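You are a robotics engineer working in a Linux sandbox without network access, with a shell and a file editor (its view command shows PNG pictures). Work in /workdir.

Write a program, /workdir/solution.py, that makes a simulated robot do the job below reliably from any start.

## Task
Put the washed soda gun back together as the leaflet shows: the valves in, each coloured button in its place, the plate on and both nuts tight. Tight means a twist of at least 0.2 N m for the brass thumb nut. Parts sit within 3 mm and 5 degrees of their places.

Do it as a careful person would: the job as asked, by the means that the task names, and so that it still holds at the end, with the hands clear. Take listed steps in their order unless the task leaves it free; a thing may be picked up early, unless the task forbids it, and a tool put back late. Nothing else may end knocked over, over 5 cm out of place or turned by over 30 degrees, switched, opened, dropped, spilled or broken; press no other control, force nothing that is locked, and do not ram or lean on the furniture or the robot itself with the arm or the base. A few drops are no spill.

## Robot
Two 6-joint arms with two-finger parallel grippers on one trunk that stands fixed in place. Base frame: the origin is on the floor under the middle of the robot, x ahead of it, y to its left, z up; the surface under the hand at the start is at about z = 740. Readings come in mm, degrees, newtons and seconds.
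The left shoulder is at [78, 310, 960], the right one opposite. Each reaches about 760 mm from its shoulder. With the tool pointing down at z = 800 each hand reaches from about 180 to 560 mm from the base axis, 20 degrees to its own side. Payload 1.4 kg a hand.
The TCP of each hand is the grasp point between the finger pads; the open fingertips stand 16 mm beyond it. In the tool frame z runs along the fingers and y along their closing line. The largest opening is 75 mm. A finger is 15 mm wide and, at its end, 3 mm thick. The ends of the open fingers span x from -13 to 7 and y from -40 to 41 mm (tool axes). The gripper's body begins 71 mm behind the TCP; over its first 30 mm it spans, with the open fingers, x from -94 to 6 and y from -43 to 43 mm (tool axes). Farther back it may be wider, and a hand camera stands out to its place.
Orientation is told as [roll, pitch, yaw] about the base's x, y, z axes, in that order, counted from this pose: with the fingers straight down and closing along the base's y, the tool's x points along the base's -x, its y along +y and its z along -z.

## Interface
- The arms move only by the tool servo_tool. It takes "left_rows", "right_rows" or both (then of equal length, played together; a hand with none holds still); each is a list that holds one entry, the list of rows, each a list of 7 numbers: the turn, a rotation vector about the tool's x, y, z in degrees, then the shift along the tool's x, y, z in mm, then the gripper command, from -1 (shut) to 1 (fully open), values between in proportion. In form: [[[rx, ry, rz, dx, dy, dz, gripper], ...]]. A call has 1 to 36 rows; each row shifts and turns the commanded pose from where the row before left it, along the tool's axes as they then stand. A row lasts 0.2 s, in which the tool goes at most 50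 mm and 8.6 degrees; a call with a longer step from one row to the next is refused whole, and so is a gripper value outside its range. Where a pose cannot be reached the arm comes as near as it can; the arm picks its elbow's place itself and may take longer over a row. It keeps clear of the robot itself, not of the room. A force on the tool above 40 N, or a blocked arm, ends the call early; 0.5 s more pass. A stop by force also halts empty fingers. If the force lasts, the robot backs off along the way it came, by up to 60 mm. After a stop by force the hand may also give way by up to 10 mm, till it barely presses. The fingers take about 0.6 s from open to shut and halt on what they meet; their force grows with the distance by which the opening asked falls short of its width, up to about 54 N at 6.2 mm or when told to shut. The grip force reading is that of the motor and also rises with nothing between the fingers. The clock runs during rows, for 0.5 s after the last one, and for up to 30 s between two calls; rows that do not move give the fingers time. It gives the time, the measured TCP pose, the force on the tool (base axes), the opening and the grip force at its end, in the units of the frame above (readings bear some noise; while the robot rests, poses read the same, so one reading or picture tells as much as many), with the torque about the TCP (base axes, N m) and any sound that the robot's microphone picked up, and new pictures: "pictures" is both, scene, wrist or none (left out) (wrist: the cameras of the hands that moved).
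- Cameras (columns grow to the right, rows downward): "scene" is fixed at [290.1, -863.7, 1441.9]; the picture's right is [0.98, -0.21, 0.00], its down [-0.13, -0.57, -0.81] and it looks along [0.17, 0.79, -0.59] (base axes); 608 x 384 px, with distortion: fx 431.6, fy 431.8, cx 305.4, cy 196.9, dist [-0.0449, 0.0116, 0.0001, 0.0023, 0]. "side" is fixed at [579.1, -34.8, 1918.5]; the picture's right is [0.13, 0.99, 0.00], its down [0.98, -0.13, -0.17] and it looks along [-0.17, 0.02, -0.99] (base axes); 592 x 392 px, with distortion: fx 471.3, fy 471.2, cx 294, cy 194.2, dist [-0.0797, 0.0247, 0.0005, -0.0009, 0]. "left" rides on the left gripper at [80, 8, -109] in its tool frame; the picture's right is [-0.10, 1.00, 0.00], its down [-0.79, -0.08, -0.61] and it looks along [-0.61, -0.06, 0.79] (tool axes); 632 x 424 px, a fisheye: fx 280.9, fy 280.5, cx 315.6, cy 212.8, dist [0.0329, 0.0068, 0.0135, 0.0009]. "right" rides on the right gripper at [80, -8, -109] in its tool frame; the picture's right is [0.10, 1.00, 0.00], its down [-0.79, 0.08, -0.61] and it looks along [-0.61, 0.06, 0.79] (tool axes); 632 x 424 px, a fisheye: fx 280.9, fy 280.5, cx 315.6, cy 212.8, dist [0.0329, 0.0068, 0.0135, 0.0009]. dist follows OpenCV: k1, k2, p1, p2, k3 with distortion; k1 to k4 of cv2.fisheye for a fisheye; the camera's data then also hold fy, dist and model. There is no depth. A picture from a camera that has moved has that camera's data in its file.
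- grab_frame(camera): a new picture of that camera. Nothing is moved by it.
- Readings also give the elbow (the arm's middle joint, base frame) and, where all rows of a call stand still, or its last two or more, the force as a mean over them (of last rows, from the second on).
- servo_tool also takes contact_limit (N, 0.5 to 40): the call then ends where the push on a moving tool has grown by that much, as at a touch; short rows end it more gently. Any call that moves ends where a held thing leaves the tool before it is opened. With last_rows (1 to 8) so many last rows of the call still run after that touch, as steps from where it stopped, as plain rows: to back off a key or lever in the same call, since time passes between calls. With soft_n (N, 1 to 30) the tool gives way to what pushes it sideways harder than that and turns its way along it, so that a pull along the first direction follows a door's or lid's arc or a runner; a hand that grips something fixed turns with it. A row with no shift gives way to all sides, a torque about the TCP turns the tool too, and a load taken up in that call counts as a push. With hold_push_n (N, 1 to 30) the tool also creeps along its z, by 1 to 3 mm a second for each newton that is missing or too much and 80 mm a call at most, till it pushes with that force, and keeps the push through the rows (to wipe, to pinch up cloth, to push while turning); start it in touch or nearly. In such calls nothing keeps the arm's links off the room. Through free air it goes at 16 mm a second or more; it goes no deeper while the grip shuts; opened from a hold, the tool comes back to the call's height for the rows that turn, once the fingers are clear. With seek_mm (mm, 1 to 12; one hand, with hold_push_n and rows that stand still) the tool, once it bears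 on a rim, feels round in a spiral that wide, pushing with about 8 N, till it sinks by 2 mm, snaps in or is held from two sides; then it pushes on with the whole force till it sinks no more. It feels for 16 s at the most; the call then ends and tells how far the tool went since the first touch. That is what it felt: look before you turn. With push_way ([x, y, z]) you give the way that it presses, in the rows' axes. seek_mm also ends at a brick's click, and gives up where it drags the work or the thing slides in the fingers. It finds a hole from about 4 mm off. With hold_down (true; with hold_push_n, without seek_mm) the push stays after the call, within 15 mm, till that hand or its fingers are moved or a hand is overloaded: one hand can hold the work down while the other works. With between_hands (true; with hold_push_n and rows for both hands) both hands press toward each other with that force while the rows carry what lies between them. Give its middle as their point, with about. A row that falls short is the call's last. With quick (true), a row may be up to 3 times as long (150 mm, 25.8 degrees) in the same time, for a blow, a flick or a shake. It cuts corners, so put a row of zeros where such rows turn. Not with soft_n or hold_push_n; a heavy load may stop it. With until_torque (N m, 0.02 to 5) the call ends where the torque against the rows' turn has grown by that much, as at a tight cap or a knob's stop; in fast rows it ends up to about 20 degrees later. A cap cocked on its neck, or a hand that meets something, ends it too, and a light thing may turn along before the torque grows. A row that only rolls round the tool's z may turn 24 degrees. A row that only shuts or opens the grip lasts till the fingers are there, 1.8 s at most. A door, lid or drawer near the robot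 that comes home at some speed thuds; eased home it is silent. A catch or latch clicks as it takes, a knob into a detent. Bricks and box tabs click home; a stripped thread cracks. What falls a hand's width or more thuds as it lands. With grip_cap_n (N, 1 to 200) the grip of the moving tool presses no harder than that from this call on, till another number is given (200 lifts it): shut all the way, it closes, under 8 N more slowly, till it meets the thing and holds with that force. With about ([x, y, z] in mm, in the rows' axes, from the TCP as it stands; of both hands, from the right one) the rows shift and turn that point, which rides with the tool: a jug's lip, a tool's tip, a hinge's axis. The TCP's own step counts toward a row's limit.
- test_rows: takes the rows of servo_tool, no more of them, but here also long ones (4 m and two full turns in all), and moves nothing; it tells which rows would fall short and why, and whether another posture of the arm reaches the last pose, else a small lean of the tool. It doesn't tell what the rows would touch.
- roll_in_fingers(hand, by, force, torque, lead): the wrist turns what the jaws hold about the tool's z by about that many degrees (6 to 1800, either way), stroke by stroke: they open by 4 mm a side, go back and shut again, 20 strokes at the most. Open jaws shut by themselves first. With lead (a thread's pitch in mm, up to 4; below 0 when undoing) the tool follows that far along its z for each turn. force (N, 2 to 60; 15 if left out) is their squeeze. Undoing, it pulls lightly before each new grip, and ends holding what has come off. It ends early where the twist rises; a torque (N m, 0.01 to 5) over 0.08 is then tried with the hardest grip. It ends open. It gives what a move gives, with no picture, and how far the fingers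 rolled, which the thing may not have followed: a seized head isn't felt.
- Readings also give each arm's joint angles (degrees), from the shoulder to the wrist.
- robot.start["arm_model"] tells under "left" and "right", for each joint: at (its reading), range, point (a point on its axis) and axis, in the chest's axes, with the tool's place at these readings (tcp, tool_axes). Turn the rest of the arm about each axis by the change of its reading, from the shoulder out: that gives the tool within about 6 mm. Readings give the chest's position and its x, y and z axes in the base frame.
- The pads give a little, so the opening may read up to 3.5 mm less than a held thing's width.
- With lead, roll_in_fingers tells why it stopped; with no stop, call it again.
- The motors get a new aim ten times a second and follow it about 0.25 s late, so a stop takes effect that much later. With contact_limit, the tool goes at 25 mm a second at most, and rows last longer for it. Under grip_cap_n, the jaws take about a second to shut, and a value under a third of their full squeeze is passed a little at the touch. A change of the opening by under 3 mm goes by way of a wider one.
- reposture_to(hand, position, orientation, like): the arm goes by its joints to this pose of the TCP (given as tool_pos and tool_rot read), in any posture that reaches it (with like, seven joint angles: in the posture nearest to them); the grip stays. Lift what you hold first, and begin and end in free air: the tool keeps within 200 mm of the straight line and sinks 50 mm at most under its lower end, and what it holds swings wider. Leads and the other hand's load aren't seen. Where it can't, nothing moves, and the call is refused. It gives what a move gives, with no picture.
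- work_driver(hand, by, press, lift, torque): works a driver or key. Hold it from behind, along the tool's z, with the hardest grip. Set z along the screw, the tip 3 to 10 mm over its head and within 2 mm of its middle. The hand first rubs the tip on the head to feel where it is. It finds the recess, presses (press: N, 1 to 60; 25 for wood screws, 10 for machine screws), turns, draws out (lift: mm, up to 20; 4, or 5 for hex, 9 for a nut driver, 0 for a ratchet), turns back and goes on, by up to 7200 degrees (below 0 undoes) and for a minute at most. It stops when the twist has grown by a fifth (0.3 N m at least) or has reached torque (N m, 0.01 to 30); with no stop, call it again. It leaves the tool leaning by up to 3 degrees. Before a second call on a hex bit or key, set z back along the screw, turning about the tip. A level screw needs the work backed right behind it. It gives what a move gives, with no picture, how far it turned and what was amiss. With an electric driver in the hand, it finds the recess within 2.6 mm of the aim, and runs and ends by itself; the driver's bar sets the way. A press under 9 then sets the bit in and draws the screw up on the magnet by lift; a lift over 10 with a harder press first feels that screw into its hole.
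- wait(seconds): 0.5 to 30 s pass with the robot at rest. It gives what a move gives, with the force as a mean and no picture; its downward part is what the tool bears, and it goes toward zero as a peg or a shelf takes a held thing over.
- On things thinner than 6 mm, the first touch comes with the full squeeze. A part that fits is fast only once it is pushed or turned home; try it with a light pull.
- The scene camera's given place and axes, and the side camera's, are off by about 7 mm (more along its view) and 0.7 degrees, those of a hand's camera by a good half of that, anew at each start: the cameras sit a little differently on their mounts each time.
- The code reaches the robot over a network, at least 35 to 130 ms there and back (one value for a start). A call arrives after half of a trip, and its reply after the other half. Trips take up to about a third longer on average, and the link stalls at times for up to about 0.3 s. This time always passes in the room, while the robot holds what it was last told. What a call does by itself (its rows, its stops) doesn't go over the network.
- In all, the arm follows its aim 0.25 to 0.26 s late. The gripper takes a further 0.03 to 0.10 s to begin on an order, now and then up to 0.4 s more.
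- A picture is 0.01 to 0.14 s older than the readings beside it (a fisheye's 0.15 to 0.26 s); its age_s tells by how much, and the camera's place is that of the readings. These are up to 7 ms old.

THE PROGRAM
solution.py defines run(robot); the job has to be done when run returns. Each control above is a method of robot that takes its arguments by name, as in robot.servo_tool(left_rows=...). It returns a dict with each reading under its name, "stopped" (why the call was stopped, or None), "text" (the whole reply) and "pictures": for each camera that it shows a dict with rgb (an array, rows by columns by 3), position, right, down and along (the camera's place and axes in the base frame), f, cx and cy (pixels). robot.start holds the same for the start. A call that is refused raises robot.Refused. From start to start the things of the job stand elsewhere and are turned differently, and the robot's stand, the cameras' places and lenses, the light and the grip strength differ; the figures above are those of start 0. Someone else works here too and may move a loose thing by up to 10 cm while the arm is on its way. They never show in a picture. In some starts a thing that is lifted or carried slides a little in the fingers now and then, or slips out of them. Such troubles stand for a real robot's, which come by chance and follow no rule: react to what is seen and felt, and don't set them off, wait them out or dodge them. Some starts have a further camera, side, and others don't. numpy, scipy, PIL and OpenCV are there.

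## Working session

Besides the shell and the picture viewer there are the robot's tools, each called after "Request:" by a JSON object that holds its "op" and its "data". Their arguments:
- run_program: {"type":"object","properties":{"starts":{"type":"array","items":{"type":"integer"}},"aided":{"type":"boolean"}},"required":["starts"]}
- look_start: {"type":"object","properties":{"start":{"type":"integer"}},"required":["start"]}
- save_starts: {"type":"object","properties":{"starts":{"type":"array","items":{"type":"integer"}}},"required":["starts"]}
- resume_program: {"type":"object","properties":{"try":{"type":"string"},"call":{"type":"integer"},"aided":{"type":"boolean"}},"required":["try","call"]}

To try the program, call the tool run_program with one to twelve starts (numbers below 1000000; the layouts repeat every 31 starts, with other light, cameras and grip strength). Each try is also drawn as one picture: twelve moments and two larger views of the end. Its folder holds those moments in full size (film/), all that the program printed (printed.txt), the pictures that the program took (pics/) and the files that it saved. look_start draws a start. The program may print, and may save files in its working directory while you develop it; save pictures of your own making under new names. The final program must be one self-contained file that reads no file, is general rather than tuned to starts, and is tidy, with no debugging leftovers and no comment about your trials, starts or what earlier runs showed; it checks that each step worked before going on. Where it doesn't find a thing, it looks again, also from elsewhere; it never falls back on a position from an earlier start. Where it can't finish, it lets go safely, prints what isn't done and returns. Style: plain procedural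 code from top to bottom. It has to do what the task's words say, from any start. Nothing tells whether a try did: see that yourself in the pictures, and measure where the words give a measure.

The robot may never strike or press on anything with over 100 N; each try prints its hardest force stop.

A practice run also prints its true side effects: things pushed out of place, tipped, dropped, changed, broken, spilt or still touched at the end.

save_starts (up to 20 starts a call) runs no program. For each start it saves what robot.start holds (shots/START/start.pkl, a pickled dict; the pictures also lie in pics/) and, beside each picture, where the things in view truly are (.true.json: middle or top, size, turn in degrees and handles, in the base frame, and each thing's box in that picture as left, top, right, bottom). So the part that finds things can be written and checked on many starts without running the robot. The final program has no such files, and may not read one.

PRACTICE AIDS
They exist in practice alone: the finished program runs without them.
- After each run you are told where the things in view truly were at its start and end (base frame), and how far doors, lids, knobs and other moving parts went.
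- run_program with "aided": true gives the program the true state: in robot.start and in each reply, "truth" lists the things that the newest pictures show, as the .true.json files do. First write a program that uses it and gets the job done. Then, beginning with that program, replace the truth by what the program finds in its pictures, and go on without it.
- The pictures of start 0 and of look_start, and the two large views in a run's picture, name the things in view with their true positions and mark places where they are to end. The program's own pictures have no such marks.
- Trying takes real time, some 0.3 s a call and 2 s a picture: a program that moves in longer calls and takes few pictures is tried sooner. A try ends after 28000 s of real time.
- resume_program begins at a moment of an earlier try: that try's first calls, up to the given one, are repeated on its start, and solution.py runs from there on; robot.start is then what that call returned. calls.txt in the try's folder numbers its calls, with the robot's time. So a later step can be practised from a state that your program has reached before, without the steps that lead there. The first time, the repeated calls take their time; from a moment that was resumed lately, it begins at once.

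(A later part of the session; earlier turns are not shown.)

Request:
{"op": "run_program", "data": {"starts": [60,35,83,58,50,56,51,55,34,41,49,61], "aided": true}}

```text
start 60: the program ran to its end; ended at 1452 s after 696 calls; force stops 0; side effects: none; picture: runs/035_start60/film.png
truly, at the start (base frame, mm): soda gun body middle [547.0, -172.0, 804.0], turned 122.0 degrees; gun valve middle [299.0, 397.0, 763.0], turned 44.0 degrees; blue gun button middle [357.0, 156.0, 758.0], turned 97.0 degrees; gun valve middle [393.0, 44.0, 763.0], turned -176.0 degrees; brown gun button middle [554.0, 215.0, 748.0], turned 52.0 degrees; gun valve middle [410.0, 198.0, 763.0], turned 142.0 degrees; yellow gun button middle [483.0, 93.0, 758.0], turned -97.0 degrees; gun valve middle [422.0, 154.0, 763.0], turned 118.0 degrees; green gun button middle [656.0, 61.0, 758.0], turned 4.0 degrees; gun valve middle [243.0, 98.0, 763.0], turned -78.0 degrees; red gun button middle [386.0, -7.0, 758.0], turned 0.0 degrees; gun valve middle [388.0, 129.0, 763.0], turned 40.0 degrees; orange gun button middle [433.0, 113.0, 758.0], turned -28.0 degrees; button plate middle [279.0, 145.0, 761.0], turned -45.0 degrees; brass thumb nut middle [637.0, 220.0, 751.0], turned 163.0 degrees; brass thumb nut middle [438.0, 15.0, 761.0], turned -39.0 degrees
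truly, at the end (base frame, mm): soda gun body middle [415.0, -15.0, 805.0], turned 126.0 degrees; gun valve middle [435.0, -68.0, 834.0], turned -56.0 degrees; blue gun button middle [435.0, -68.0, 847.0], turned 79.0 degrees; gun valve middle [457.0, -52.0, 834.0], turned 114.0 degrees; brown gun button middle [418.0, -46.0, 847.0], turned 17.0 degrees; gun valve middle [403.0, -23.0, 834.0], turned 106.0 degrees; yellow gun button middle [403.0, -23.0, 847.0], turned -114.0 degrees; gun valve middle [425.0, -7.0, 834.0], turned 93.0 degrees; green gun button middle [458.0, -52.0, 847.0], turned -81.0 degrees; gun valve middle [419.0, -45.0, 834.0], turned -119.0 degrees; red gun button middle [442.0, -29.0, 847.0], turned -24.0 degrees; gun valve middle [442.0, -29.0, 834.0], turned 27.0 degrees; orange gun button middle [425.0, -7.0, 847.0], turned -59.0 degrees; button plate middle [430.0, -37.0, 844.0], turned -54.0 degrees; brass thumb nut middle [397.0, 10.0, 857.0], turned 108.0 degrees; brass thumb nut middle [464.0, -84.0, 857.0], turned -66.0 degrees
looking the table over: the valve has left the fingers
done

start 35: the program ran to its end; ended at 1583 s after 731 calls; force stops 0; side effects: none; picture: runs/035_start35/film.png
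truly, at the start (base frame, mm): soda gun body middle [585.0, 3.0, 805.0], turned -90.0 degrees; gun valve middle [531.0, 313.0, 763.0], turned -58.0 degrees; blue gun button middle [430.0, -154.0, 758.0], turned 66.0 degrees; gun valve middle [515.0, -15.0, 763.0], turned 41.0 degrees; brown gun button middle [371.0, -108.0, 758.0], turned -62.0 degrees; gun valve middle [517.0, 232.0, 763.0], turned 155.0 degrees; yellow gun button middle [531.0, -345.0, 748.0], turned 148.0 degrees; green gun button middle [580.0, -346.0, 748.0], turned 13.0 degrees; gun valve middle [529.0, 362.0, 753.0], turned -175.0 degrees; red gun button middle [707.0, -93.0, 748.0], turned -157.0 degrees; gun valve middle [505.0, 140.0, 763.0], turned -114.0 degrees; orange gun button middle [455.0, -212.0, 758.0], turned -107.0 degrees; button plate middle [450.0, 155.0, 761.0], turned -90.0 degrees; brass thumb nut middle [384.0, -21.0, 761.0], turned -18.0 degrees; brass thumb nut middle [353.0, -169.0, 751.0], turned 121.0 degrees; door lever middle [139.0, 672.0, 1021.0], turned to -0.0 degrees (shut 0.0, open 40.0)
truly, at the end (base frame, mm): soda gun body middle [407.0, -22.0, 804.0], turned -145.0 degrees; blue gun button middle [458.0, -1.0, 847.0], turned 72.0 degrees; brown gun button middle [435.0, -17.0, 847.0], turned -63.0 degrees; yellow gun button middle [414.0, -33.0, 846.0], turned 163.0 degrees; green gun button middle [442.0, 22.0, 847.0], turned 38.0 degrees; red gun button middle [419.0, 6.0, 846.0], turned 167.0 degrees; orange gun button middle [397.0, -11.0, 846.0], turned -85.0 degrees; button plate middle [428.0, -6.0, 843.0], turned 35.0 degrees; brass thumb nut middle [381.0, -40.0, 856.0], turned -54.0 degrees; brass thumb nut middle [476.0, 27.0, 857.0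], turned 99.0 degrees; door lever middle [139.0, 672.0, 1021.0], turned to -0.0 degrees (shut 0.0, open 40.0)
truly, parts that move: door lever turns from 0 (shut) to 40 (open) degrees: -0 at the start, -0 to -0 on the way, -0 at the end
red button: a button has not stayed as it was set down
done

start 83: the program ran to its end; ended at 2259 s after 974 calls; force stops 1, the hardest at 40 N; side effects: none; picture: runs/035_start83/film.png
truly, at the start (base frame, mm): soda gun body middle [578.0, -72.0, 805.0], turned -89.0 degrees; gun valve middle [492.0, -41.0, 763.0], turned 126.0 degrees; blue gun button middle [599.0, -246.0, 758.0], turned -147.0 degrees; gun valve middle [677.0, 72.0, 745.0], turned 73.0 degrees; brown gun button middle [494.0, -97.0, 758.0], turned -109.0 degrees; gun valve middle [446.0, 188.0, 763.0], turned 95.0 degrees; yellow gun button middle [394.0, -309.0, 758.0], turned 70.0 degrees; gun valve middle [633.0, 139.0, 763.0], turned -139.0 degrees; green gun button middle [653.0, -222.0, 758.0], turned 89.0 degrees; gun valve middle [521.0, 232.0, 763.0], turned 35.0 degrees; red gun button middle [518.0, -295.0, 758.0], turned -59.0 degrees; gun valve middle [514.0, 143.0, 763.0], turned 92.0 degrees; orange gun button middle [386.0, -188.0, 758.0], turned 85.0 degrees; button plate middle [440.0, 77.0, 761.0], turned -89.0 degrees; brass thumb nut middle [724.0, -44.0, 751.0], turned 127.0 degrees; brass thumb nut middle [475.0, -234.0, 761.0], turned -64.0 degrees
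truly, at the end (base frame, mm): soda gun body middle [444.0, -215.0, 805.0], turned -80.0 degrees; blue gun button middle [447.0, -158.0, 847.0], turned 160.0 degrees; gun valve middle [429.0, -218.0, 834.0], turned -33.0 degrees; brown gun button middle [451.0, -186.0, 847.0], turned -116.0 degrees; yellow gun button middle [457.0, -214.0, 847.0], turned 76.0 degrees; green gun button middle [419.0, -164.0, 847.0], turned 78.0 degrees; red gun button middle [424.0, -191.0, 847.0], turned -72.0 degrees; orange gun button middle [429.0, -219.0, 847.0], turned 83.0 degrees; button plate middle [438.0, -189.0, 844.0], turned -80.0 degrees; brass thumb nut middle [449.0, -246.0, 857.0], turned 88.0 degrees; brass thumb nut middle [428.0, -132.0, 857.0], turned -85.0 degrees; door lever middle [139.0, 572.0, 1021.0], turned to -0.0 degrees (shut 0.0, open 40.0)
truly, parts that move: door lever turns from 0 (shut) to 40 (open) degrees: -0 at the start, -0 to -0 on the way, -0 at the end
valve 6: the fingers did not shut on the thing as they should
nut 2: stopped in row 9 (right hand): the force on the tool passed its limit at 40 N (the readings are from after the stop); the commanded pose is now the measured one
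done

start 58: the program ran to its end; ended at 1508 s after 709 calls; force stops 0; side effects: none; picture: runs/035_start58/film.png
truly, at the start (base frame, mm): soda gun body middle [599.0, -76.0, 805.0], turned 86.0 degrees; gun valve middle [638.0, 87.0, 745.0], turned 72.0 degrees; blue gun button middle [356.0, -354.0, 758.0], turned 150.0 degrees; gun valve middle [418.0, -35.0, 763.0], turned 105.0 degrees; brown gun button middle [497.0, -147.0, 758.0], turned -153.0 degrees; gun valve middle [437.0, -202.0, 763.0], turned 159.0 degrees; yellow gun button middle [376.0, -308.0, 758.0], turned 1.0 degrees; gun valve middle [446.0, -105.0, 763.0], turned -31.0 degrees; green gun button middle [380.0, -136.0, 758.0], turned -176.0 degrees; gun valve middle [608.0, 215.0, 763.0], turned -122.0 degrees; red gun button middle [375.0, -407.0, 758.0], turned 48.0 degrees; gun valve middle [453.0, -36.0, 763.0], turned -165.0 degrees; orange gun button middle [540.0, -390.0, 758.0], turned 127.0 degrees; button plate middle [400.0, 55.0, 761.0], turned -90.0 degrees; brass thumb nut middle [324.0, -234.0, 761.0], turned -70.0 degrees; brass thumb nut middle [405.0, -97.0, 761.0], turned 158.0 degrees
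truly, at the end (base frame, mm): soda gun body middle [474.0, -132.0, 805.0], turned 48.0 degrees; gun valve middle [485.0, -140.0, 834.0], turned -15.0 degrees; blue gun button middle [427.0, -164.0, 847.0], turned 176.0 degrees; gun valve middle [465.0, -122.0, 834.0], turned 91.0 degrees; brown gun button middle [446.0, -142.0, 847.0], turned -147.0 degrees; gun valve middle [446.0, -143.0, 834.0], turned 152.0 degrees; yellow gun button middle [464.0, -122.0, 847.0], turned 29.0 degrees; green gun button middle [448.0, -182.0, 847.0], turned -128.0 degrees; red gun button middle [466.0, -162.0, 847.0], turned 72.0 degrees; orange gun button middle [485.0, -140.0, 847.0], turned 146.0 degrees; button plate middle [456.0, -152.0, 844.0], turned -131.0 degrees; brass thumb nut middle [418.0, -195.0, 857.0], turned -101.0 degrees; brass thumb nut middle [495.0, -109.0, 857.0], turned -169.0 degrees; door lever middle [89.0, 572.0, 1021.0], turned to -0.0 degrees (shut 0.0, open 40.0)
truly, parts that move: door lever turns from 0 (shut) to 40 (open) degrees: -0 at the start, -0 to -0 on the way, -0 at the end
done

start 50: the program ran to its end; ended at 1683 s after 807 calls; force stops 0; side effects: none; picture: runs/035_start50/film.png
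truly, at the start (base frame, mm): soda gun body middle [628.0, 30.0, 803.0], turned -1.0 degrees; gun valve middle [446.0, 22.0, 763.0], turned -138.0 degrees; blue gun button middle [335.0, -53.0, 758.0], turned 40.0 degrees; gun valve middle [521.0, 113.0, 763.0], turned 65.0 degrees; brown gun button middle [641.0, -96.0, 748.0], turned -40.0 degrees; gun valve middle [584.0, 352.0, 753.0], turned -117.0 degrees; yellow gun button middle [429.0, -315.0, 758.0], turned 144.0 degrees; gun valve middle [594.0, 269.0, 763.0], turned 2.0 degrees; green gun button middle [406.0, -107.0, 758.0], turned 10.0 degrees; gun valve middle [491.0, 363.0, 753.0], turned -132.0 degrees; red gun button middle [641.0, -48.0, 748.0], turned -129.0 degrees; gun valve middle [373.0, 64.0, 763.0], turned -70.0 degrees; orange gun button middle [432.0, -173.0, 758.0], turned -43.0 degrees; button plate middle [400.0, 155.0, 761.0], turned -90.0 degrees; brass thumb nut middle [388.0, -226.0, 761.0], turned 64.0 degrees; brass thumb nut middle [588.0, -336.0, 751.0], turned 170.0 degrees
truly, at the end (base frame, mm): soda gun body middle [469.0, -36.0, 805.0], turned 29.0 degrees; gun valve middle [426.0, -75.0, 834.0], turned -166.0 degrees; blue gun button middle [414.0, -50.0, 847.0], turned 6.0 degrees; gun valve middle [413.0, -51.0, 834.0], turned 38.0 degrees; brown gun button middle [438.0, -37.0, 847.0], turned -26.0 degrees; gun valve middle [452.0, -62.0, 834.0], turned -166.0 degrees; yellow gun button middle [462.0, -24.0, 847.0], turned -175.0 degrees; gun valve middle [476.0, -48.0, 834.0], turned -32.0 degrees; green gun button middle [427.0, -75.0, 847.0], turned -5.0 degrees; gun valve middle [462.0, -24.0, 834.0], turned -171.0 degrees; red gun button middle [452.0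, -62.0, 847.0], turned -134.0 degrees; gun valve middle [438.0, -37.0, 834.0], turned -74.0 degrees; orange gun button middle [476.0, -49.0, 847.0], turned -47.0 degrees; button plate middle [444.0, -49.0, 844.0], turned -151.0 degrees; brass thumb nut middle [394.0, -78.0, 857.0], turned 64.0 degrees; brass thumb nut middle [496.0, -22.0, 857.0], turned 112.0 degrees
looking the table over: a button is not where it was
done

start 56: the program ran to its end; ended at 2171 s after 547 calls; force stops 0; side effects: none; picture: runs/035_start56/film.png
truly, at the start (base frame, mm): soda gun body middle [645.0, 13.0, 804.0], turned -27.0 degrees; gun valve middle [406.0, 256.0, 763.0], turned 122.0 degrees; blue gun button middle [585.0, -338.0, 748.0], turned 20.0 degrees; gun valve middle [372.0, 174.0, 763.0], turned 112.0 degrees; brown gun button middle [509.0, -136.0, 758.0], turned -82.0 degrees; gun valve middle [660.0, 154.0, 763.0], turned 128.0 degrees; yellow gun button middle [520.0, -380.0, 748.0], turned 20.0 degrees; gun valve middle [521.0, 223.0, 763.0], turned 36.0 degrees; green gun button middle [643.0, -369.0, 748.0], turned -129.0 degrees; gun valve middle [608.0, 339.0, 752.0], turned 28.0 degrees; red gun button middle [471.0, -16.0, 758.0], turned 0.0 degrees; gun valve middle [685.0, 206.0, 753.0], turned 39.0 degrees; orange gun button middle [392.0, 28.0, 758.0], turned 58.0 degrees; button plate middle [450.0, 155.0, 761.0], turned -90.0 degrees; brass thumb nut middle [361.0, -152.0, 751.0], turned 143.0 degrees; brass thumb nut middle [439.0, -273.0, 761.0], turned 170.0 degrees
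truly, at the end (base frame, mm): soda gun body middle [478.0, -19.0, 805.0], turned 6.0 degrees; gun valve middle [449.0, -8.0, 834.0], turned 90.0 degrees; blue gun button middle [422.0, -12.0, 847.0], turned 117.0 degrees; gun valve middle [422.0, -11.0, 834.0], turned 84.0 degrees; brown gun button middle [463.0, -175.0, 759.0], turned 84.0 degrees; gun valve middle [424.0, -39.0, 834.0], turned 92.0 degrees; yellow gun button middle [520.0, -380.0, 748.0], turned 20.0 degrees; gun valve middle [477.0, -5.0, 834.0], turned 11.0 degrees; green gun button middle [643.0, -369.0, 748.0], turned -129.0 degrees; gun valve middle [480.0, -33.0, 834.0], turned -1.0 degrees; red gun button middle [469.0, -208.0, 758.0], turned -13.0 degrees; gun valve middle [452.0, -36.0, 834.0], turned -1.0 degrees; orange gun button middle [398.0, 296.0, 758.0], turned 101.0 degrees; button plate middle [449.0, 155.0, 761.0], turned -90.0 degrees; brass thumb nut middle [361.0, -152.0, 751.0], turned 143.0 degrees; brass thumb nut middle [438.0, -273.0, 761.0], turned 170.0 degrees
looking the table over: the gun is not in sight
looking the table over: the gun is not where it was
valve 6: the valve is not in sight
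valve 6: a valve has not stayed as it was set down
brown button: the fingers did not shut on the thing as they should
brown button: the gun is not where it was
brown button: the gun is not in sight
not done: brown button, yellow button, green button, red button, orange button, plate, nut 1, tightening nut 1, nut 2, tightening nut 2

start 51: the program ran to its end; ended at 1327 s after 653 calls; force stops 0; side effects: none; picture: runs/035_start51/film.png
truly, at the start (base frame, mm): soda gun body middle [530.0, 30.0, 805.0], turned 92.0 degrees; gun valve middle [606.0, 154.0, 763.0], turned -115.0 degrees; blue gun button middle [329.0, -89.0, 758.0], turned 86.0 degrees; gun valve middle [654.0, 160.0, 753.0], turned 163.0 degrees; brown gun button middle [410.0, 67.0, 758.0], turned -46.0 degrees; gun valve middle [633.0, 199.0, 753.0], turned -51.0 degrees; yellow gun button middle [372.0, -226.0, 758.0], turned 121.0 degrees; gun valve middle [455.0, 373.0, 763.0], turned -30.0 degrees; green gun button middle [427.0, -209.0, 758.0], turned 75.0 degrees; gun valve middle [463.0, 334.0, 763.0], turned 82.0 degrees; red gun button middle [635.0, 59.0, 748.0], turned -80.0 degrees; gun valve middle [457.0, -15.0, 763.0], turned -29.0 degrees; orange gun button middle [375.0, 23.0, 758.0], turned -100.0 degrees; button plate middle [400.0, 205.0, 761.0], turned -90.0 degrees; brass thumb nut middle [309.0, 98.0, 751.0], turned -7.0 degrees; brass thumb nut middle [406.0, -88.0, 761.0], turned -153.0 degrees
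truly, at the end (base frame, mm): soda gun body middle [437.0, -12.0, 805.0], turned 59.0 degrees; gun valve middle [419.0, -66.0, 834.0], turned -143.0 degrees; blue gun button middle [396.0, -51.0, 847.0], turned 110.0 degrees; gun valve middle [449.0, -18.0, 834.0], turned 140.0 degrees; brown gun button middle [411.0, -27.0, 847.0], turned -69.0 degrees; gun valve middle [434.0, -41.0, 834.0], turned -78.0 degrees; yellow gun button middle [425.0, -3.0, 847.0], turned 143.0 degrees; gun valve middle [396.0, -51.0, 834.0], turned -101.0 degrees; green gun button middle [419.0, -66.0, 847.0], turned 73.0 degrees; gun valve middle [411.0, -27.0, 834.0], turned 30.0 degrees; red gun button middle [434.0, -41.0, 847.0], turned -94.0 degrees; gun valve middle [425.0, -4.0, 834.0], turned 1.0 degrees; orange gun button middle [449.0, -18.0, 847.0], turned -111.0 degrees; button plate middle [423.0, -34.0, 844.0], turned 59.0 degrees; brass thumb nut middle [392.0, -84.0, 857.0], turned -29.0 degrees; brass thumb nut middle [453.0, 15.0, 857.0], turned -178.0 degrees
done

start 55: the program ran to its end; ended at 1655 s after 717 calls; force stops 0; side effects: none; picture: runs/035_start55/film.png
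truly, at the start (base frame, mm): soda gun body middle [621.0, -6.0, 803.0], turned -4.0 degrees; gun valve middle [582.0, 295.0, 763.0], turned 147.0 degrees; blue gun button middle [370.0, -170.0, 758.0], turned 126.0 degrees; gun valve middle [442.0, 346.0, 763.0], turned 3.0 degrees; brown gun button middle [308.0, -157.0, 748.0], turned -131.0 degrees; gun valve middle [608.0, -89.0, 763.0], turned 161.0 degrees; yellow gun button middle [473.0, -293.0, 749.0], turned -3.0 degrees; gun valve middle [649.0, 350.0, 753.0], turned -24.0 degrees; green gun button middle [450.0, -125.0, 758.0], turned 93.0 degrees; gun valve middle [354.0, 50.0, 763.0], turned -110.0 degrees; red gun button middle [571.0, -113.0, 758.0], turned 63.0 degrees; gun valve middle [633.0, 88.0, 753.0], turned 13.0 degrees; orange gun button middle [325.0, -64.0, 758.0], turned 113.0 degrees; button plate middle [400.0, 205.0, 761.0], turned -90.0 degrees; brass thumb nut middle [439.0, 96.0, 761.0], turned 62.0 degrees; brass thumb nut middle [429.0, 27.0, 761.0], turned -144.0 degrees
truly, at the end (base frame, mm): soda gun body middle [481.0, 27.0, 805.0], turned -14.0 degrees; gun valve middle [484.0, 40.0, 834.0], turned 122.0 degrees; blue gun button middle [430.0, 53.0, 847.0], turned 146.0 degrees; brown gun button middle [458.0, 47.0, 847.0], turned 1.0 degrees; gun valve middle [424.0, 26.0, 834.0], turned -177.0 degrees; yellow gun button middle [485.0, 40.0, 847.0], turned -147.0 degrees; gun valve middle [451.0, 20.0, 834.0], turned -61.0 degrees; green gun button middle [424.0, 26.0, 847.0], turned 108.0 degrees; gun valve middle [458.0, 47.0, 834.0], turned -114.0 degrees; red gun button middle [451.0, 20.0, 847.0], turned 74.0 degrees; gun valve middle [478.0, 12.0, 834.0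], turned -2.0 degrees; orange gun button middle [478.0, 12.0, 847.0], turned 140.0 degrees; button plate middle [454.0, 34.0, 844.0], turned -14.0 degrees; brass thumb nut middle [511.0, 19.0, 857.0], turned 23.0 degrees; brass thumb nut middle [398.0, 47.0, 857.0], turned 176.0 degrees; blue parts board middle [470.0, 55.0, 754.0], turned -90.0 degrees
yellow button: a button is not where it was
done

start 34: the program ran to its end; ended at 1211 s after 457 calls; force stops 1, the hardest at 40 N; side effects: none; picture: runs/035_start34/film.png
truly, at the start (base frame, mm): soda gun body middle [585.0, 53.0, 805.0], turned -90.0 degrees; gun valve middle [658.0, 397.0, 753.0], turned 82.0 degrees; blue gun button middle [596.0, -327.0, 748.0], turned 78.0 degrees; gun valve middle [405.0, 112.0, 763.0], turned 16.0 degrees; brown gun button middle [411.0, -54.0, 758.0], turned 137.0 degrees; gun valve middle [694.0, 98.0, 753.0], turned -158.0 degrees; yellow gun button middle [371.0, 37.0, 758.0], turned -174.0 degrees; gun valve middle [481.0, 47.0, 763.0], turned 97.0 degrees; green gun button middle [434.0, -165.0, 758.0], turned -39.0 degrees; gun valve middle [515.0, 138.0, 763.0], turned -122.0 degrees; red gun button middle [335.0, -162.0, 748.0], turned -75.0 degrees; gun valve middle [534.0, 212.0, 763.0], turned 91.0 degrees; orange gun button middle [619.0, -302.0, 749.0], turned -4.0 degrees; button plate middle [450.0, 205.0, 761.0], turned -90.0 degrees; brass thumb nut middle [542.0, -335.0, 751.0], turned -83.0 degrees; brass thumb nut middle [481.0, -161.0, 761.0], turned -69.0 degrees
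truly, at the end (base frame, mm): soda gun body middle [423.0, -8.0, 805.0], turned -123.0 degrees; gun valve middle [426.0, 22.0, 834.0], turned -41.0 degrees; blue gun button middle [466.0, 30.0, 847.0], turned 111.0 degrees; brown gun button middle [449.0, 7.0, 847.0], turned 126.0 degrees; gun valve middle [411.0, -1.0, 834.0], turned 173.0 degrees; yellow gun button middle [435.0, -17.0, 847.0], turned 177.0 degrees; green gun button middle [442.0, 45.0, 847.0], turned -15.0 degrees; red gun button middle [426.0, 22.0, 847.0], turned -109.0 degrees; orange gun button middle [627.0, -305.0, 749.0], turned -30.0 degrees; button plate middle [446.0, 205.0, 761.0], turned -95.0 degrees; brass thumb nut middle [542.0, -335.0, 751.0], turned -83.0 degrees; brass thumb nut middle [481.0, -161.0, 761.0], turned -69.0 degrees; door lever middle [139.0, 722.0, 1021.0], turned to -0.0 degrees (shut 0.0, open 40.0)
truly, parts that move: door lever turns from 0 (shut) to 40 (open) degrees: -0 at the start, -0 to -0 on the way, -0 at the end
valve 5: stopped in row 1 (left hand): the force on the tool passed its limit at 40 N (the readings are from after the stop); the commanded pose is now the measured one
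orange button: a button is not where it was
orange button: the fingers did not shut on the thing as they should
orange button: the fingers did not shut on the thing as they should
not done: orange button, plate, nut 1, tightening nut 1, nut 2, tightening nut 2

start 41: the program ran to its end; ended at 1396 s after 576 calls; force stops 0; side effects: none; picture: runs/035_start41/film.png
truly, at the start (base frame, mm): soda gun body middle [576.0, 64.0, 804.0], turned -12.0 degrees; gun valve middle [607.0, 247.0, 763.0], turned -172.0 degrees; blue gun button middle [403.0, 76.0, 758.0], turned 57.0 degrees; gun valve middle [335.0, 91.0, 763.0], turned 13.0 degrees; brown gun button middle [610.0, -65.0, 758.0], turned 31.0 degrees; gun valve middle [363.0, 9.0, 763.0], turned -43.0 degrees; yellow gun button middle [384.0, -243.0, 758.0], turned 72.0 degrees; gun valve middle [416.0, 22.0, 763.0], turned 100.0 degrees; green gun button middle [488.0, -336.0, 748.0], turned 25.0 degrees; gun valve middle [644.0, 323.0, 753.0], turned -35.0 degrees; red gun button middle [504.0, -80.0, 758.0], turned -114.0 degrees; gun valve middle [313.0, 160.0, 753.0], turned 44.0 degrees; orange gun button middle [613.0, -234.0, 758.0], turned 76.0 degrees; button plate middle [400.0, 205.0, 761.0], turned -90.0 degrees; brass thumb nut middle [450.0, -321.0, 751.0], turned 127.0 degrees; brass thumb nut middle [507.0, -168.0, 761.0], turned 17.0 degrees
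truly, at the end (base frame, mm): soda gun body middle [460.0, 49.0, 805.0], turned 11.0 degrees; gun valve middle [436.0, 30.0, 834.0], turned 150.0 degrees; blue gun button middle [403.0, 53.0, 847.0], turned -3.0 degrees; gun valve middle [431.0, 58.0, 834.0], turned 24.0 degrees; brown gun button middle [431.0, 58.0, 847.0], turned 50.0 degrees; gun valve middle [458.0, 63.0, 834.0], turned -65.0 degrees; yellow gun button middle [458.0, 64.0, 847.0], turned 100.0 degrees; gun valve middle [409.0, 25.0, 834.0], turned 78.0 degrees; green gun button middle [408.0, 25.0, 847.0], turned 56.0 degrees; gun valve middle [464.0, 36.0, 834.0], turned -66.0 degrees; red gun button middle [436.0, 31.0, 847.0], turned -109.0 degrees; gun valve middle [404.0, 52.0, 834.0], turned 37.0 degrees; orange gun button middle [464.0, 36.0, 847.0], turned 110.0 degrees; button plate middle [433.0, 44.0, 844.0], turned 11.0 degrees; brass thumb nut middle [377.0, -243.0, 762.0], turned -172.0 degrees; brass thumb nut middle [376.0, 33.0, 857.0], turned 29.0 degrees
looking the table over: stopped in row 6 (left hand): the held thing left the tool; the commanded pose is now the measured one
nut 2: a nut is not where it was
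nut 2: a nut is not where it was
nut 2: a nut is not where it was
not done: nut 2, tightening nut 2

start 49: the program ran to its end; ended at 1298 s after 645 calls; force stops 0; side effects: none; picture: runs/035_start49/film.png
truly, at the start (base frame, mm): soda gun body middle [485.0, -47.0, 805.0], turned -90.0 degrees; gun valve middle [583.0, 74.0, 753.0], turned 66.0 degrees; blue gun button middle [569.0, -66.0, 758.0], turned -113.0 degrees; gun valve middle [602.0, 186.0, 753.0], turned -103.0 degrees; brown gun button middle [395.0, -153.0, 758.0], turned 148.0 degrees; gun valve middle [486.0, 299.0, 753.0], turned -5.0 degrees; yellow gun button middle [549.0, -366.0, 758.0], turned 154.0 degrees; gun valve middle [321.0, -24.0, 763.0], turned 2.0 degrees; green gun button middle [353.0, -86.0, 758.0], turned 1.0 degrees; gun valve middle [592.0, 140.0, 753.0], turned 162.0 degrees; red gun button middle [257.0, -235.0, 753.0], turned 91.0 degrees; gun valve middle [285.0, 156.0, 763.0], turned 86.0 degrees; orange gun button middle [297.0, -209.0, 758.0], turned -90.0 degrees; button plate middle [350.0, 105.0, 761.0], turned -90.0 degrees; brass thumb nut middle [289.0, -128.0, 761.0], turned -39.0 degrees; brass thumb nut middle [511.0, -420.0, 751.0], turned -118.0 degrees
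truly, at the end (base frame, mm): soda gun body middle [435.0, -78.0, 805.0], turned -106.0 degrees; gun valve middle [421.0, -75.0, 834.0], turned 41.0 degrees; blue gun button middle [463.0, -29.0, 847.0], turned -123.0 degrees; gun valve middle [436.0, -21.0, 834.0], turned -128.0 degrees; brown gun button middle [456.0, -56.0, 847.0], turned 178.0 degrees; gun valve middle [448.0, -83.0, 834.0], turned -62.0 degrees; yellow gun button middle [448.0, -83.0, 847.0], turned -176.0 degrees; gun valve middle [456.0, -55.0, 834.0], turned -20.0 degrees; green gun button middle [436.0, -21.0, 847.0], turned -24.0 degrees; gun valve middle [429.0, -48.0, 834.0], turned 134.0 degrees; red gun button middle [429.0, -48.0, 847.0], turned 104.0 degrees; gun valve middle [463.0, -29.0, 834.0], turned 59.0 degrees; orange gun button middle [421.0, -75.0, 847.0], turned -58.0 degrees; button plate middle [442.0, -52.0, 844.0], turned -106.0 degrees; brass thumb nut middle [458.0, 4.0, 857.0], turned -81.0 degrees; brass thumb nut middle [427.0, -108.0, 857.0], turned -109.0 degrees
plate: stopped in row 7 (right hand): the held thing left the tool; the commanded pose is now the measured one
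done

start 61: the program ran to its end; ended at 1535 s after 733 calls; force stops 0; side effects: none; picture: runs/035_start61/film.png
truly, at the start (base frame, mm): soda gun body middle [573.0, -36.0, 804.0], turned 167.0 degrees; gun valve middle [594.0, 318.0, 763.0], turned 136.0 degrees; blue gun button middle [429.0, -226.0, 758.0], turned -138.0 degrees; gun valve middle [409.0, 14.0, 763.0], turned 135.0 degrees; brown gun button middle [309.0, -131.0, 748.0], turned 167.0 degrees; gun valve middle [444.0, 292.0, 763.0], turned 92.0 degrees; yellow gun button middle [352.0, -229.0, 758.0], turned 112.0 degrees; gun valve middle [513.0, 88.0, 763.0], turned -125.0 degrees; green gun button middle [322.0, -85.0, 758.0], turned 10.0 degrees; gun valve middle [450.0, 73.0, 763.0], turned 142.0 degrees; red gun button middle [487.0, -142.0, 758.0], turned -9.0 degrees; gun valve middle [516.0, 325.0, 763.0], turned -87.0 degrees; orange gun button middle [385.0, -42.0, 758.0], turned -35.0 degrees; button plate middle [400.0, 155.0, 761.0], turned -90.0 degrees; brass thumb nut middle [632.0, 84.0, 751.0], turned -103.0 degrees; brass thumb nut middle [528.0, -279.0, 761.0], turned -6.0 degrees
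truly, at the end (base frame, mm): soda gun body middle [413.0, -10.0, 804.0], turned 179.0 degrees; gun valve middle [412.0, 4.0, 833.0], turned 98.0 degrees; blue gun button middle [467.0, -25.0, 847.0], turned -125.0 degrees; gun valve middle [467.0, -25.0, 834.0], turned 114.0 degrees; brown gun button middle [439.0, -24.0, 847.0], turned -173.0 degrees; gun valve middle [440.0, -24.0, 834.0], turned 54.0 degrees; yellow gun button middle [412.0, -24.0, 846.0], turned 131.0 degrees; gun valve middle [439.0, 3.0, 834.0], turned -136.0 degrees; green gun button middle [467.0, 3.0, 847.0], turned 2.0 degrees; gun valve middle [411.0, -24.0, 833.0], turned 110.0 degrees; red gun button middle [439.0, 3.0, 847.0], turned 23.0 degrees; gun valve middle [468.0, 3.0, 834.0], turned -134.0 degrees; orange gun button middle [411.0, 4.0, 846.0], turned -6.0 degrees; button plate middle [439.0, -10.0, 843.0], turned -1.0 degrees; brass thumb nut middle [381.0, -9.0, 856.0], turned -163.0 degrees; brass thumb nut middle [497.0, -12.0, 857.0], turned -3.0 degrees
red button: a button is not where it was
done
```

```bash
cd /workdir; grep -v ' spot ' runs/035_start56/log.txt | grep -E "PRINT|fit gun|calibrate|gun cost|drag|gun guess|board moved|STEP|FOUND|RELAY|RAKE" | cut -c1-250 | head -120
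```

```text
27/9 fit gun [0.59 0.29 0.26 0.43 0.25 0.3 ] [626.08  28.92 837.84] -27.16 ('soda g', [645.0, 13.0, 804.0], 'tilt', 1, 'yaw', -27.0)
27/9 calibrate [0.58 0.74 0.41] gun [626.51  28.34 837.57] -27.11 [-0.28 -0.   -0.04 -1.03  1.91  4.2  -0.55 -2.31  0.24  0.    0.05 -0.  ] [ 0.25  0.08  0.14  1.08  0.57  2.12  1.29  2.23 -1.13 -0.03  0.18  0.  ]
106/17 calibrate [0.53 0.7  0.28] gun [626.54  29.79 836.87] -26.83 [-0.24  0.03  0.   -1.01  2.06  4.08 -1.39 -2.5   1.23 -0.02  0.12 -0.  ] [ 0.05  0.08  0.15  0.88  0.8   1.61  2.25  1.85 -1.94  0.01  0.3   0.  ]
106/26 fit gun [0.45 0.27 0.25 0.33 0.22 0.26 0.41 0.23 0.23 0.29 0.19 0.25] [626.54  29.79 836.87] -26.83 ('soda g', [645.0, 13.0, 804.0], 'tilt', 1, 'yaw', -27.0)
106/26 PRINT looking the table over: the gun is not in sight
139/32 fit gun [0.64 0.35 0.31 0.49 0.29 0.35] [625.01  31.37 836.89] -26.86 ('soda g', [645.0, 13.0, 804.0], 'tilt', 1, 'yaw', -27.0)
139/32 calibrate [0.61 0.75 0.46] gun [625.04  30.4  836.96] -26.97 [-0.32 -0.01 -0.07 -0.98  2.09  3.99 -2.47 -1.12  0.41 -0.01 -0.   -0.  ] [ 0.32 -0.08 -0.12  1.52  0.56  1.97  2.88  1.37  1.01  0.01 -0.13  0.  ]
199/38 calibrate [0.55 0.74 0.48] gun [625.15  31.44 838.11] -26.52 [-0.22  0.07 -0.06 -1.03  2.1   3.83 -4.38 -2.3   0.73 -0.02 -0.01 -0.  ] [ 0.04 -0.03 -0.12  1.4   0.8   1.29  4.97  2.03  0.58  0.02 -0.07  0.  ]
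199/46 fit gun [0.65 0.37 0.36 0.52 0.33 0.39 0.65 0.37 0.35 0.52 0.32 0.39] [625.16  31.5  838.15] -26.52 ('soda g', [645.0, 13.0, 804.0], 'tilt', 1, 'yaw', -27.0)
199/47 calibrate [0.56 0.74 0.48] gun [625.15  31.81 838.13] -26.52 [-0.18  0.08 -0.06 -1.04  2.1   3.84 -4.52 -2.39  0.76 -0.02 -0.01 -0.  ] [ 0.05 -0.02 -0.11  1.33  0.77  1.26  4.71  2.27  0.54  0.02 -0.06  0.  ]
199/53 FOUND button [ 594.58 -331.62  748.33] tilt 0.01 -148.56 0.69 [-0.5  -0.44 -0.38]
199/53 FOUND valve [522.18 229.16 763.51] tilt 0.0 50.41 0.68 [-0.04 -0.03 -0.55]
199/53 FOUND valve [662.15 160.73 763.51] tilt 0.01 -88.68 0.66 [-0.06 -0.03 -0.55]
199/53 FOUND button [395.12  32.94 758.33] tilt 0.01 67.64 0.65 [ 0.6   0.51 -0.27]
199/53 FOUND button [474.43 -10.16 758.36] tilt 0.0 141.16 0.62 [ 1.17 -0.07 -0.26]
199/53 FOUND valve [686.3  212.73 753.49] tilt 0.0 -86.09 0.58 [-0.03 -0.02 -0.41]
199/53 FOUND button [ 652.66 -361.82  748.43] tilt 0.01 106.56 0.55 [-0.48  0.47 -0.78]
199/53 FOUND button [ 514.48 -118.43  758.38] tilt 0.01 -80.54 0.53 [ 0.32  0.01 -0.43]
199/53 FOUND button [ 529.05 -367.27  748.5 ] tilt 0.01 -107.1 0.51 [ 0.19  0.86 -0.5 ]
199/53 FOUND valve [374.   178.52 763.51] tilt 0.01 -66.37 0.51 [ 0.02  0.04 -0.48]
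199/74 FOUND nut [ 364.79 -135.75  750.93] tilt 0.0 108.25 0.48 [ 0.29  0.93 -0.33]
199/74 FOUND valve [406.59 260.35 763.53] tilt 0.0 -61.85 0.47 [-0.06 -0.   -0.37]
257/97 FOUND nut [ 446.59 -274.65  760.84] tilt 0.01 -36.89 0.41 [ 0.12  0.78 -0.56]
349/181 gun cost 86.26 barred 0 options 93
349/181 drag 21.67 0 [-181.87 -105.      0.  ] to [448.76 -38.74 838.  ] 8.49 blockers 2
349/182 RELAY button [395.12  32.94 758.33] 0.01 left 317.64 20.0 0 0.05
407/184 RELAY button [474.43 -10.16 758.36] 0.0 right 391.16 20.0 0 0.08
492/187 dragged [-170.68 -108.47    0.  ] of [-181.87 -105.      0.  ]
499/187 gun guess [461.2  -39.47 836.66] 8.51 ('soda g', [485.0, -32.0, 805.0], 'tilt', 0, 'yaw', 13.0) None
510/192 fit gun [0.18 0.15 0.1  0.13 0.12 0.12 0.37 0.32 0.22 0.51 0.26 0.28 0.11 0.09 0.09 0.14 0.1  0.15 0.37 0.32 0.22 0.51 0.26 0.28] [460.   -22.15 838.26] 12.9 ('soda g', [485.0, -32.0, 805.0], 'tilt', 0, 'yaw', 13.0)
522/192 board moved [-1.69  0.31 -0.01] [ 0.01  0.   -0.4 ] 0.31 3
522/194 gun cost 19.02 barred 0 options 20
522/194 drag 8.28 0 [-18.12  67.61   0.  ] to [442.95  25.73 838.  ] -6.72 blockers 0
532/195 PRINT looking the table over: the gun is not where it was
543/199 fit gun [0.33 0.09 0.08 0.26 0.07 0.15 0.45 0.32 0.24 0.56 0.27 0.31 0.45 0.32 0.24 0.56 0.27 0.31 0.35 0.24 0.22 0.45 0.23 0.25] [465.9  -28.87 839.01] 13.96 ('soda g', [485.0, -32.0, 805.0], 'tilt', 0, 'yaw', 13.0)
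550/200 board moved [-0.36  0.58 -0.  ] [-0.    0.   -0.11] 0.45 3
575/204 FOUND nut [ 360.85 -135.68  750.91] tilt 0.0 117.41 0.72 [0.26 1.04 0.23]
1047/480 gun cost 23.4 barred 0 options 19
1047/480 drag 11.75 0 [-21.21  21.21   0.  ] to [445.98 -14.66 838.  ] 6.92 blockers 0
1087/481 dragged [-12.05  26.8    0.  ] of [-21.21  21.21   0.  ]
1093/481 gun guess [454.57 -14.   838.39] 5.44 ('soda g', [478.0, -19.0, 805.0], 'tilt', 0, 'yaw', 6.0) None
1104/485 fit gun [0.49 0.3  0.29 0.39 0.22 0.26 0.42 0.29 0.26 0.51 0.28 0.34 0.42 0.29 0.26 0.51 0.28 0.34 0.4  0.25 0.23 0.51 0.29 0.3 ] [454.09 -16.85 835.96] 6.06 ('soda g', [478.0, -19.0, 805.0], 'tilt', 0, 'yaw', 6.0)
1111/486 board moved [-0.13  0.46 -0.  ] [-0.    0.   -0.16] 0.32 3
1111/487 gun cost 14.08 barred 0 options 0
1111/487 STEP valve 1
1140/490 STEP valve 2
1179/492 STEP valve 3
1207/494 STEP valve 4
1207/495 RELAY valve [662.15 160.73 763.51] 0.01 left -8.68 40.0 0 0.17
1268/498 STEP valve 5
1268/498 RELAY valve [686.3  212.73 753.49] 0.0 left -6.09 40.0 0 0.45
1324/502 STEP valve 6
1324/502 PRINT valve 6: the valve is not in sight
1337/506 fit gun [0.51 0.27 0.3  0.35 0.29 0.29 0.17 0.26 0.16 0.19 0.16 0.19 0.16 0.15 0.15 0.18 0.16 0.18 0.27 0.16 0.18 0.2  0.14 0.2 ] [453.9  -15.33 836.89] 6.44 ('soda g', [478.0, -19.0, 805.0], 'tilt', 0, 'yaw', 6.0)
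1347/507 board moved [-1.83  0.37 -0.01] [ 0.01  0.   -0.25] 0.41 3
1526/574 FOUND button [479.04 300.33 758.36] tilt 0.01 -176.65 0.75 [ 0.65  0.56 -0.2 ]
1751/702 FOUND valve [606.26 342.3  753.37] tilt 35.67 -89.5 0.33 [ 0.03  0.03 -0.23]
1751/702 gun cost 13.67 barred 0 options 0
1751/702 STEP valve 6
1751/703 RELAY valve [606.26 342.3  753.37] 35.67 left 70.5 40.0 0 2.07
1814/705 PRINT valve 6: a valve has not stayed as it was set down
1827/710 fit gun [0.49 0.26 0.29 0.35 0.28 0.29 0.28 0.15 0.18 0.2  0.16 0.23 0.14 0.13 0.12 0.15 0.15 0.2  0.28 0.15 0.18 0.2  0.16 0.23] [453.04 -15.27 837.29] 6.11 ('soda g', [478.0, -19.0, 805.0], 'tilt', 0, 'yaw', 6.0)
1839/710 board moved [-2.8   0.31 -0.01] [ 0.    0.01 -0.38] 0.45 3
1870/717 FOUND button [478.9  299.97 758.43] tilt 0.0 116.79 0.63 [ 0.6   0.55 -0.23]
1870/721 FOUND valve [392.02 296.1  755.6 ] tilt 84.37 -138.87 0.47 [-0.09  0.    0.39]
1870/722 gun cost 13.23 barred 0 options 0
1870/722 STEP valve 6
1870/723 RELAY valve [392.02 296.1  755.6 ] 84.37 left 41.13 45.0 0 0.49
1942/727 STEP blue button
1975/729 STEP brown button
1985/730 PRINT brown button: the fingers did not shut on the thing as they should
1999/736 fit gun [0.47 0.27 0.24 0.34 0.19 0.29 0.19 0.19 0.14 0.28 0.16 0.21 0.16 0.16 0.16 0.19 0.14 0.26 0.14 0.13 0.13 0.16 0.12 0.13] [459.63 -11.73 836.58] 6.71 ('soda g', [478.0, -19.0, 805.0], 'tilt', 0, 'yaw', 6.0)
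2020/740 fit gun [0.24 0.19 0.17 0.17 0.13 0.15 0.19 0.21 0.15 0.19 0.33 0.18 0.3  0.37 0.21 0.53 0.25 0.22 0.14 0.17 0.16 0.18 0.3  0.14] [451.53  -5.81 837.54] 7.35 ('soda g', [478.0, -19.0, 805.0], 'tilt', 0, 'yaw', 6.0)
2026/741 board moved [-2.99  0.41 -0.  ] [ 0.    0.01 -0.35] 0.38 3
2043/754 FOUND button [ 476.3  -200.83  759.83] tilt 94.02 -123.91 0.46 [ 1.11 -0.09 -0.23]
2072/769 FOUND button [ 373.01 -140.36  758.51] tilt 0.0 -18.27 0.4 [0.25 1.02 0.27]
2072/770 gun cost 10.54 barred 0 options 0
2072/770 STEP brown button
2104/772 PRINT brown button: the gun is not where it was
2131/778 fit gun [0.42 0.19 0.21 0.24 0.17 0.26 0.18 0.17 0.14 0.17 0.28 0.17 0.19 0.29 0.14 0.43 0.16 0.17 0.17 0.18 0.13 0.18 0.16 0.18] [449.7   -9.85 837.51] 6.67 ('soda g', [478.0, -19.0, 805.0], 'tilt', 0, 'yaw', 6.0)
2146/783 fit gun [0.41 0.2  0.22 0.21 0.16 0.21 0.24 0.22 0.18 0.32 0.18 0.25 0.19 0.2  0.2  0.23 0.18 0.26 0.09 0.1  0.12 0.11 0.08 0.14] [449.7   -9.85 837.51] 6.67 ('soda g', [478.0, -19.0, 805.0], 'tilt', 0, 'yaw', 6.0)
2163/788 fit gun [0.47 0.19 0.23 0.26 0.16 0.25 0.22 0.22 0.15 0.43 0.19 0.2  0.22 0.18 0.13 0.2  0.14 0.17 0.22 0.18 0.21 0.19 0.19 0.3 ] [449.7   -9.85 837.51] 6.67 ('soda g', [478.0, -19.0, 805.0], 'tilt', 0, 'yaw', 6.0)
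2163/788 PRINT brown button: the gun is not in sight
2171/788 PRINT not done: brown button, yellow button, green button, red button, orange button, plate, nut 1, tightening nut 1, nut 2, tightening nut 2
```

```bash
cd /workdir/dev; cat s2.py; grep -E "view [0-9]+$" ../runs/035_start56/log.txt | awk '{printf "%s:%s ", $1, $3}' | cut -c1-1500; grep -v ' spot ' ../runs/035_start56/log.txt | grep -B12 -A1 "532/195 PRINT" | cut -c1-220
```

```text
from r import *
# s2.py run:n run:n ... whole views with things drawn
ims=[]
for a in sys.argv[1:]:
    run,n=a.split(':'); n=int(n)
    v,st=rview(run,n)
    try: st2=rview(run,n+1)[1]
    except Exception: st2=st
    restore(st); aim(v); T=list(st['loose'])+[st['gun'],st['board']]
    if st['held']: T.append(new_thing(st['held']['kind'],place_on(v,st['grip']['p']),v['R']@st['grip']['R']))
    im=draw(v,T,1,mask=False) if os.environ.get('RAW') is None else v['rgb'][...,::-1].copy()
    cv2.putText(im,a,(2,14),0,.5,(0,0,255)); ims.append(im)
mont(ims,2,'/workdir/v/a.png')
7/1:1 9/1:2 12/1:3 13/1:4 16/1:5 18/2:6 20/2:7 23/2:8 24/2:9 27/2:10 41/12:11 48/12:12 56/13:13 58/13:14 66/13:15 69/13:16 76/14:17 84/14:18 88/14:19 96/15:20 100/15:21 106/15:22 120/26:23 122/26:24 124/26:25 126/26:26 128/26:27 130/27:28 132/27:29 135/27:30 136/27:31 139/27:32 150/34:33 157/34:34 160/35:35 168/35:36 170/35:37 178/35:38 182/36:39 185/36:40 188/36:41 193/36:42 196/37:43 199/37:44 236/74:45 243/74:46 253/75:47 257/75:48 282/98:49 290/98:50 295/99:51 300/99:52 330/121:53 339/122:54 346/122:55 349/123:56 388/182:57 391/183:58 395/183:59 399/183:60 407/183:61 416/185:62 420/185:63 424/185:64 427/186:65 436/186:66 443/186:67 499/187:68 501/187:69 510/188:70 522/192:71 532/195:72 535/195:73 543/196:74 550/200:75 554/200:76 563/201:77 566/201:78 575/202:79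 587/210:80 594/211:81 598/212:82 607/212:83 625/223:84 627/223:85 632/224:86 634/224:87 657/238:88 660/239:89 670/239:90 675/240:91 713/279:92 715/280:93 718/280:94 726/281:95 745/293:96 747/293:97 751/294:98 758/295:99 777/305:100 779/305:101 788/306:102 797/306:103 810/316:104 812/316:105 815/317:106 824/317:107 861/346:108 863/347:109 869/347:110 872/347:111 874/347:112 882/348:113 890/348:114 892/349:115 900/349:116 903/349:117 933/376:118 936/376:119 944/376:120 951/377:121 986/405:122 993/405:123 996/406:124 999/406:125 1028/431:126 1036/432:127 1045/432:128 1047/432:129 1080/481:130 1093/481:131 1096/481:132 1104/482:133 1111/486:134 1116/488:135 1119/488:136 1123/488:137 1126/489:138 1130/489:139 1134/489:1
510/188   view 70
510/192 fit gun [0.18 0.15 0.1  0.13 0.12 0.12 0.37 0.32 0.22 0.51 0.26 0.28 0.11 0.09 0.09 0.14 0.1  0.15 0.37 0.32 0.22 0.51 0.26 0.28] [460.   -22.15 838.26] 12.9 ('soda g', [485.0, -32.0, 805.0], 'tilt', 0, 'yaw', 13
518/192   . 144 r 16 [ 302.4 -407.1 1021.4] off [ 2.6  0.8 -0.8] F [3.3, -1.0, 2.6] Mz -0.04 w 8.3 
522/192   . 145 l 14 [545.3 268.2 879.7] off [-1.2  1.2  4.7] F [-1.6, 0.8, 0.6] Mz -0.03 w 8.5 
522/192   view 71
522/192 board moved [-1.69  0.31 -0.01] [ 0.01  0.   -0.4 ] 0.31 3
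522/194 gun cost 19.02 barred 0 options 20
522/194 drag 8.28 0 [-18.12  67.61   0.  ] to [442.95  25.73 838.  ] -6.72 blockers 0
527/195   . 146 l 12 [ 303.4  386.4 1022.3] off [ 4.1 -0.3 -0. ] F [1.6, 0.2, 0.9] Mz -0.04 w 8.5 
532/195   . 147 r 17 [402.5 -35.9 901.1] off [-0.6 -0.6  3. ] F [-0.8, -1.0, -0.8] Mz -0.03 w 22.2 
532/195   view 72
532/195 gun [460.66 -23.58 838.24] moved [ 0.66 -1.43 -0.01] tilt 0.6 0.15
532/195 PRINT looking the table over: the gun is not where it was
533/195   . 148 r 5 [402.9 -36.8 935.3] off [-0.1 -1.2 -5.8] F [0.0, -1.4, -1.1] Mz 0.01 w 22.2 
```

```bash
cd /workdir/dev; rm -f ../v/a.png; python s2.py 035_start56:72 035_start56:70 035_start56:69 035_start56:7 035_start56:2 035_start56:20
```

```text
(no output)
```

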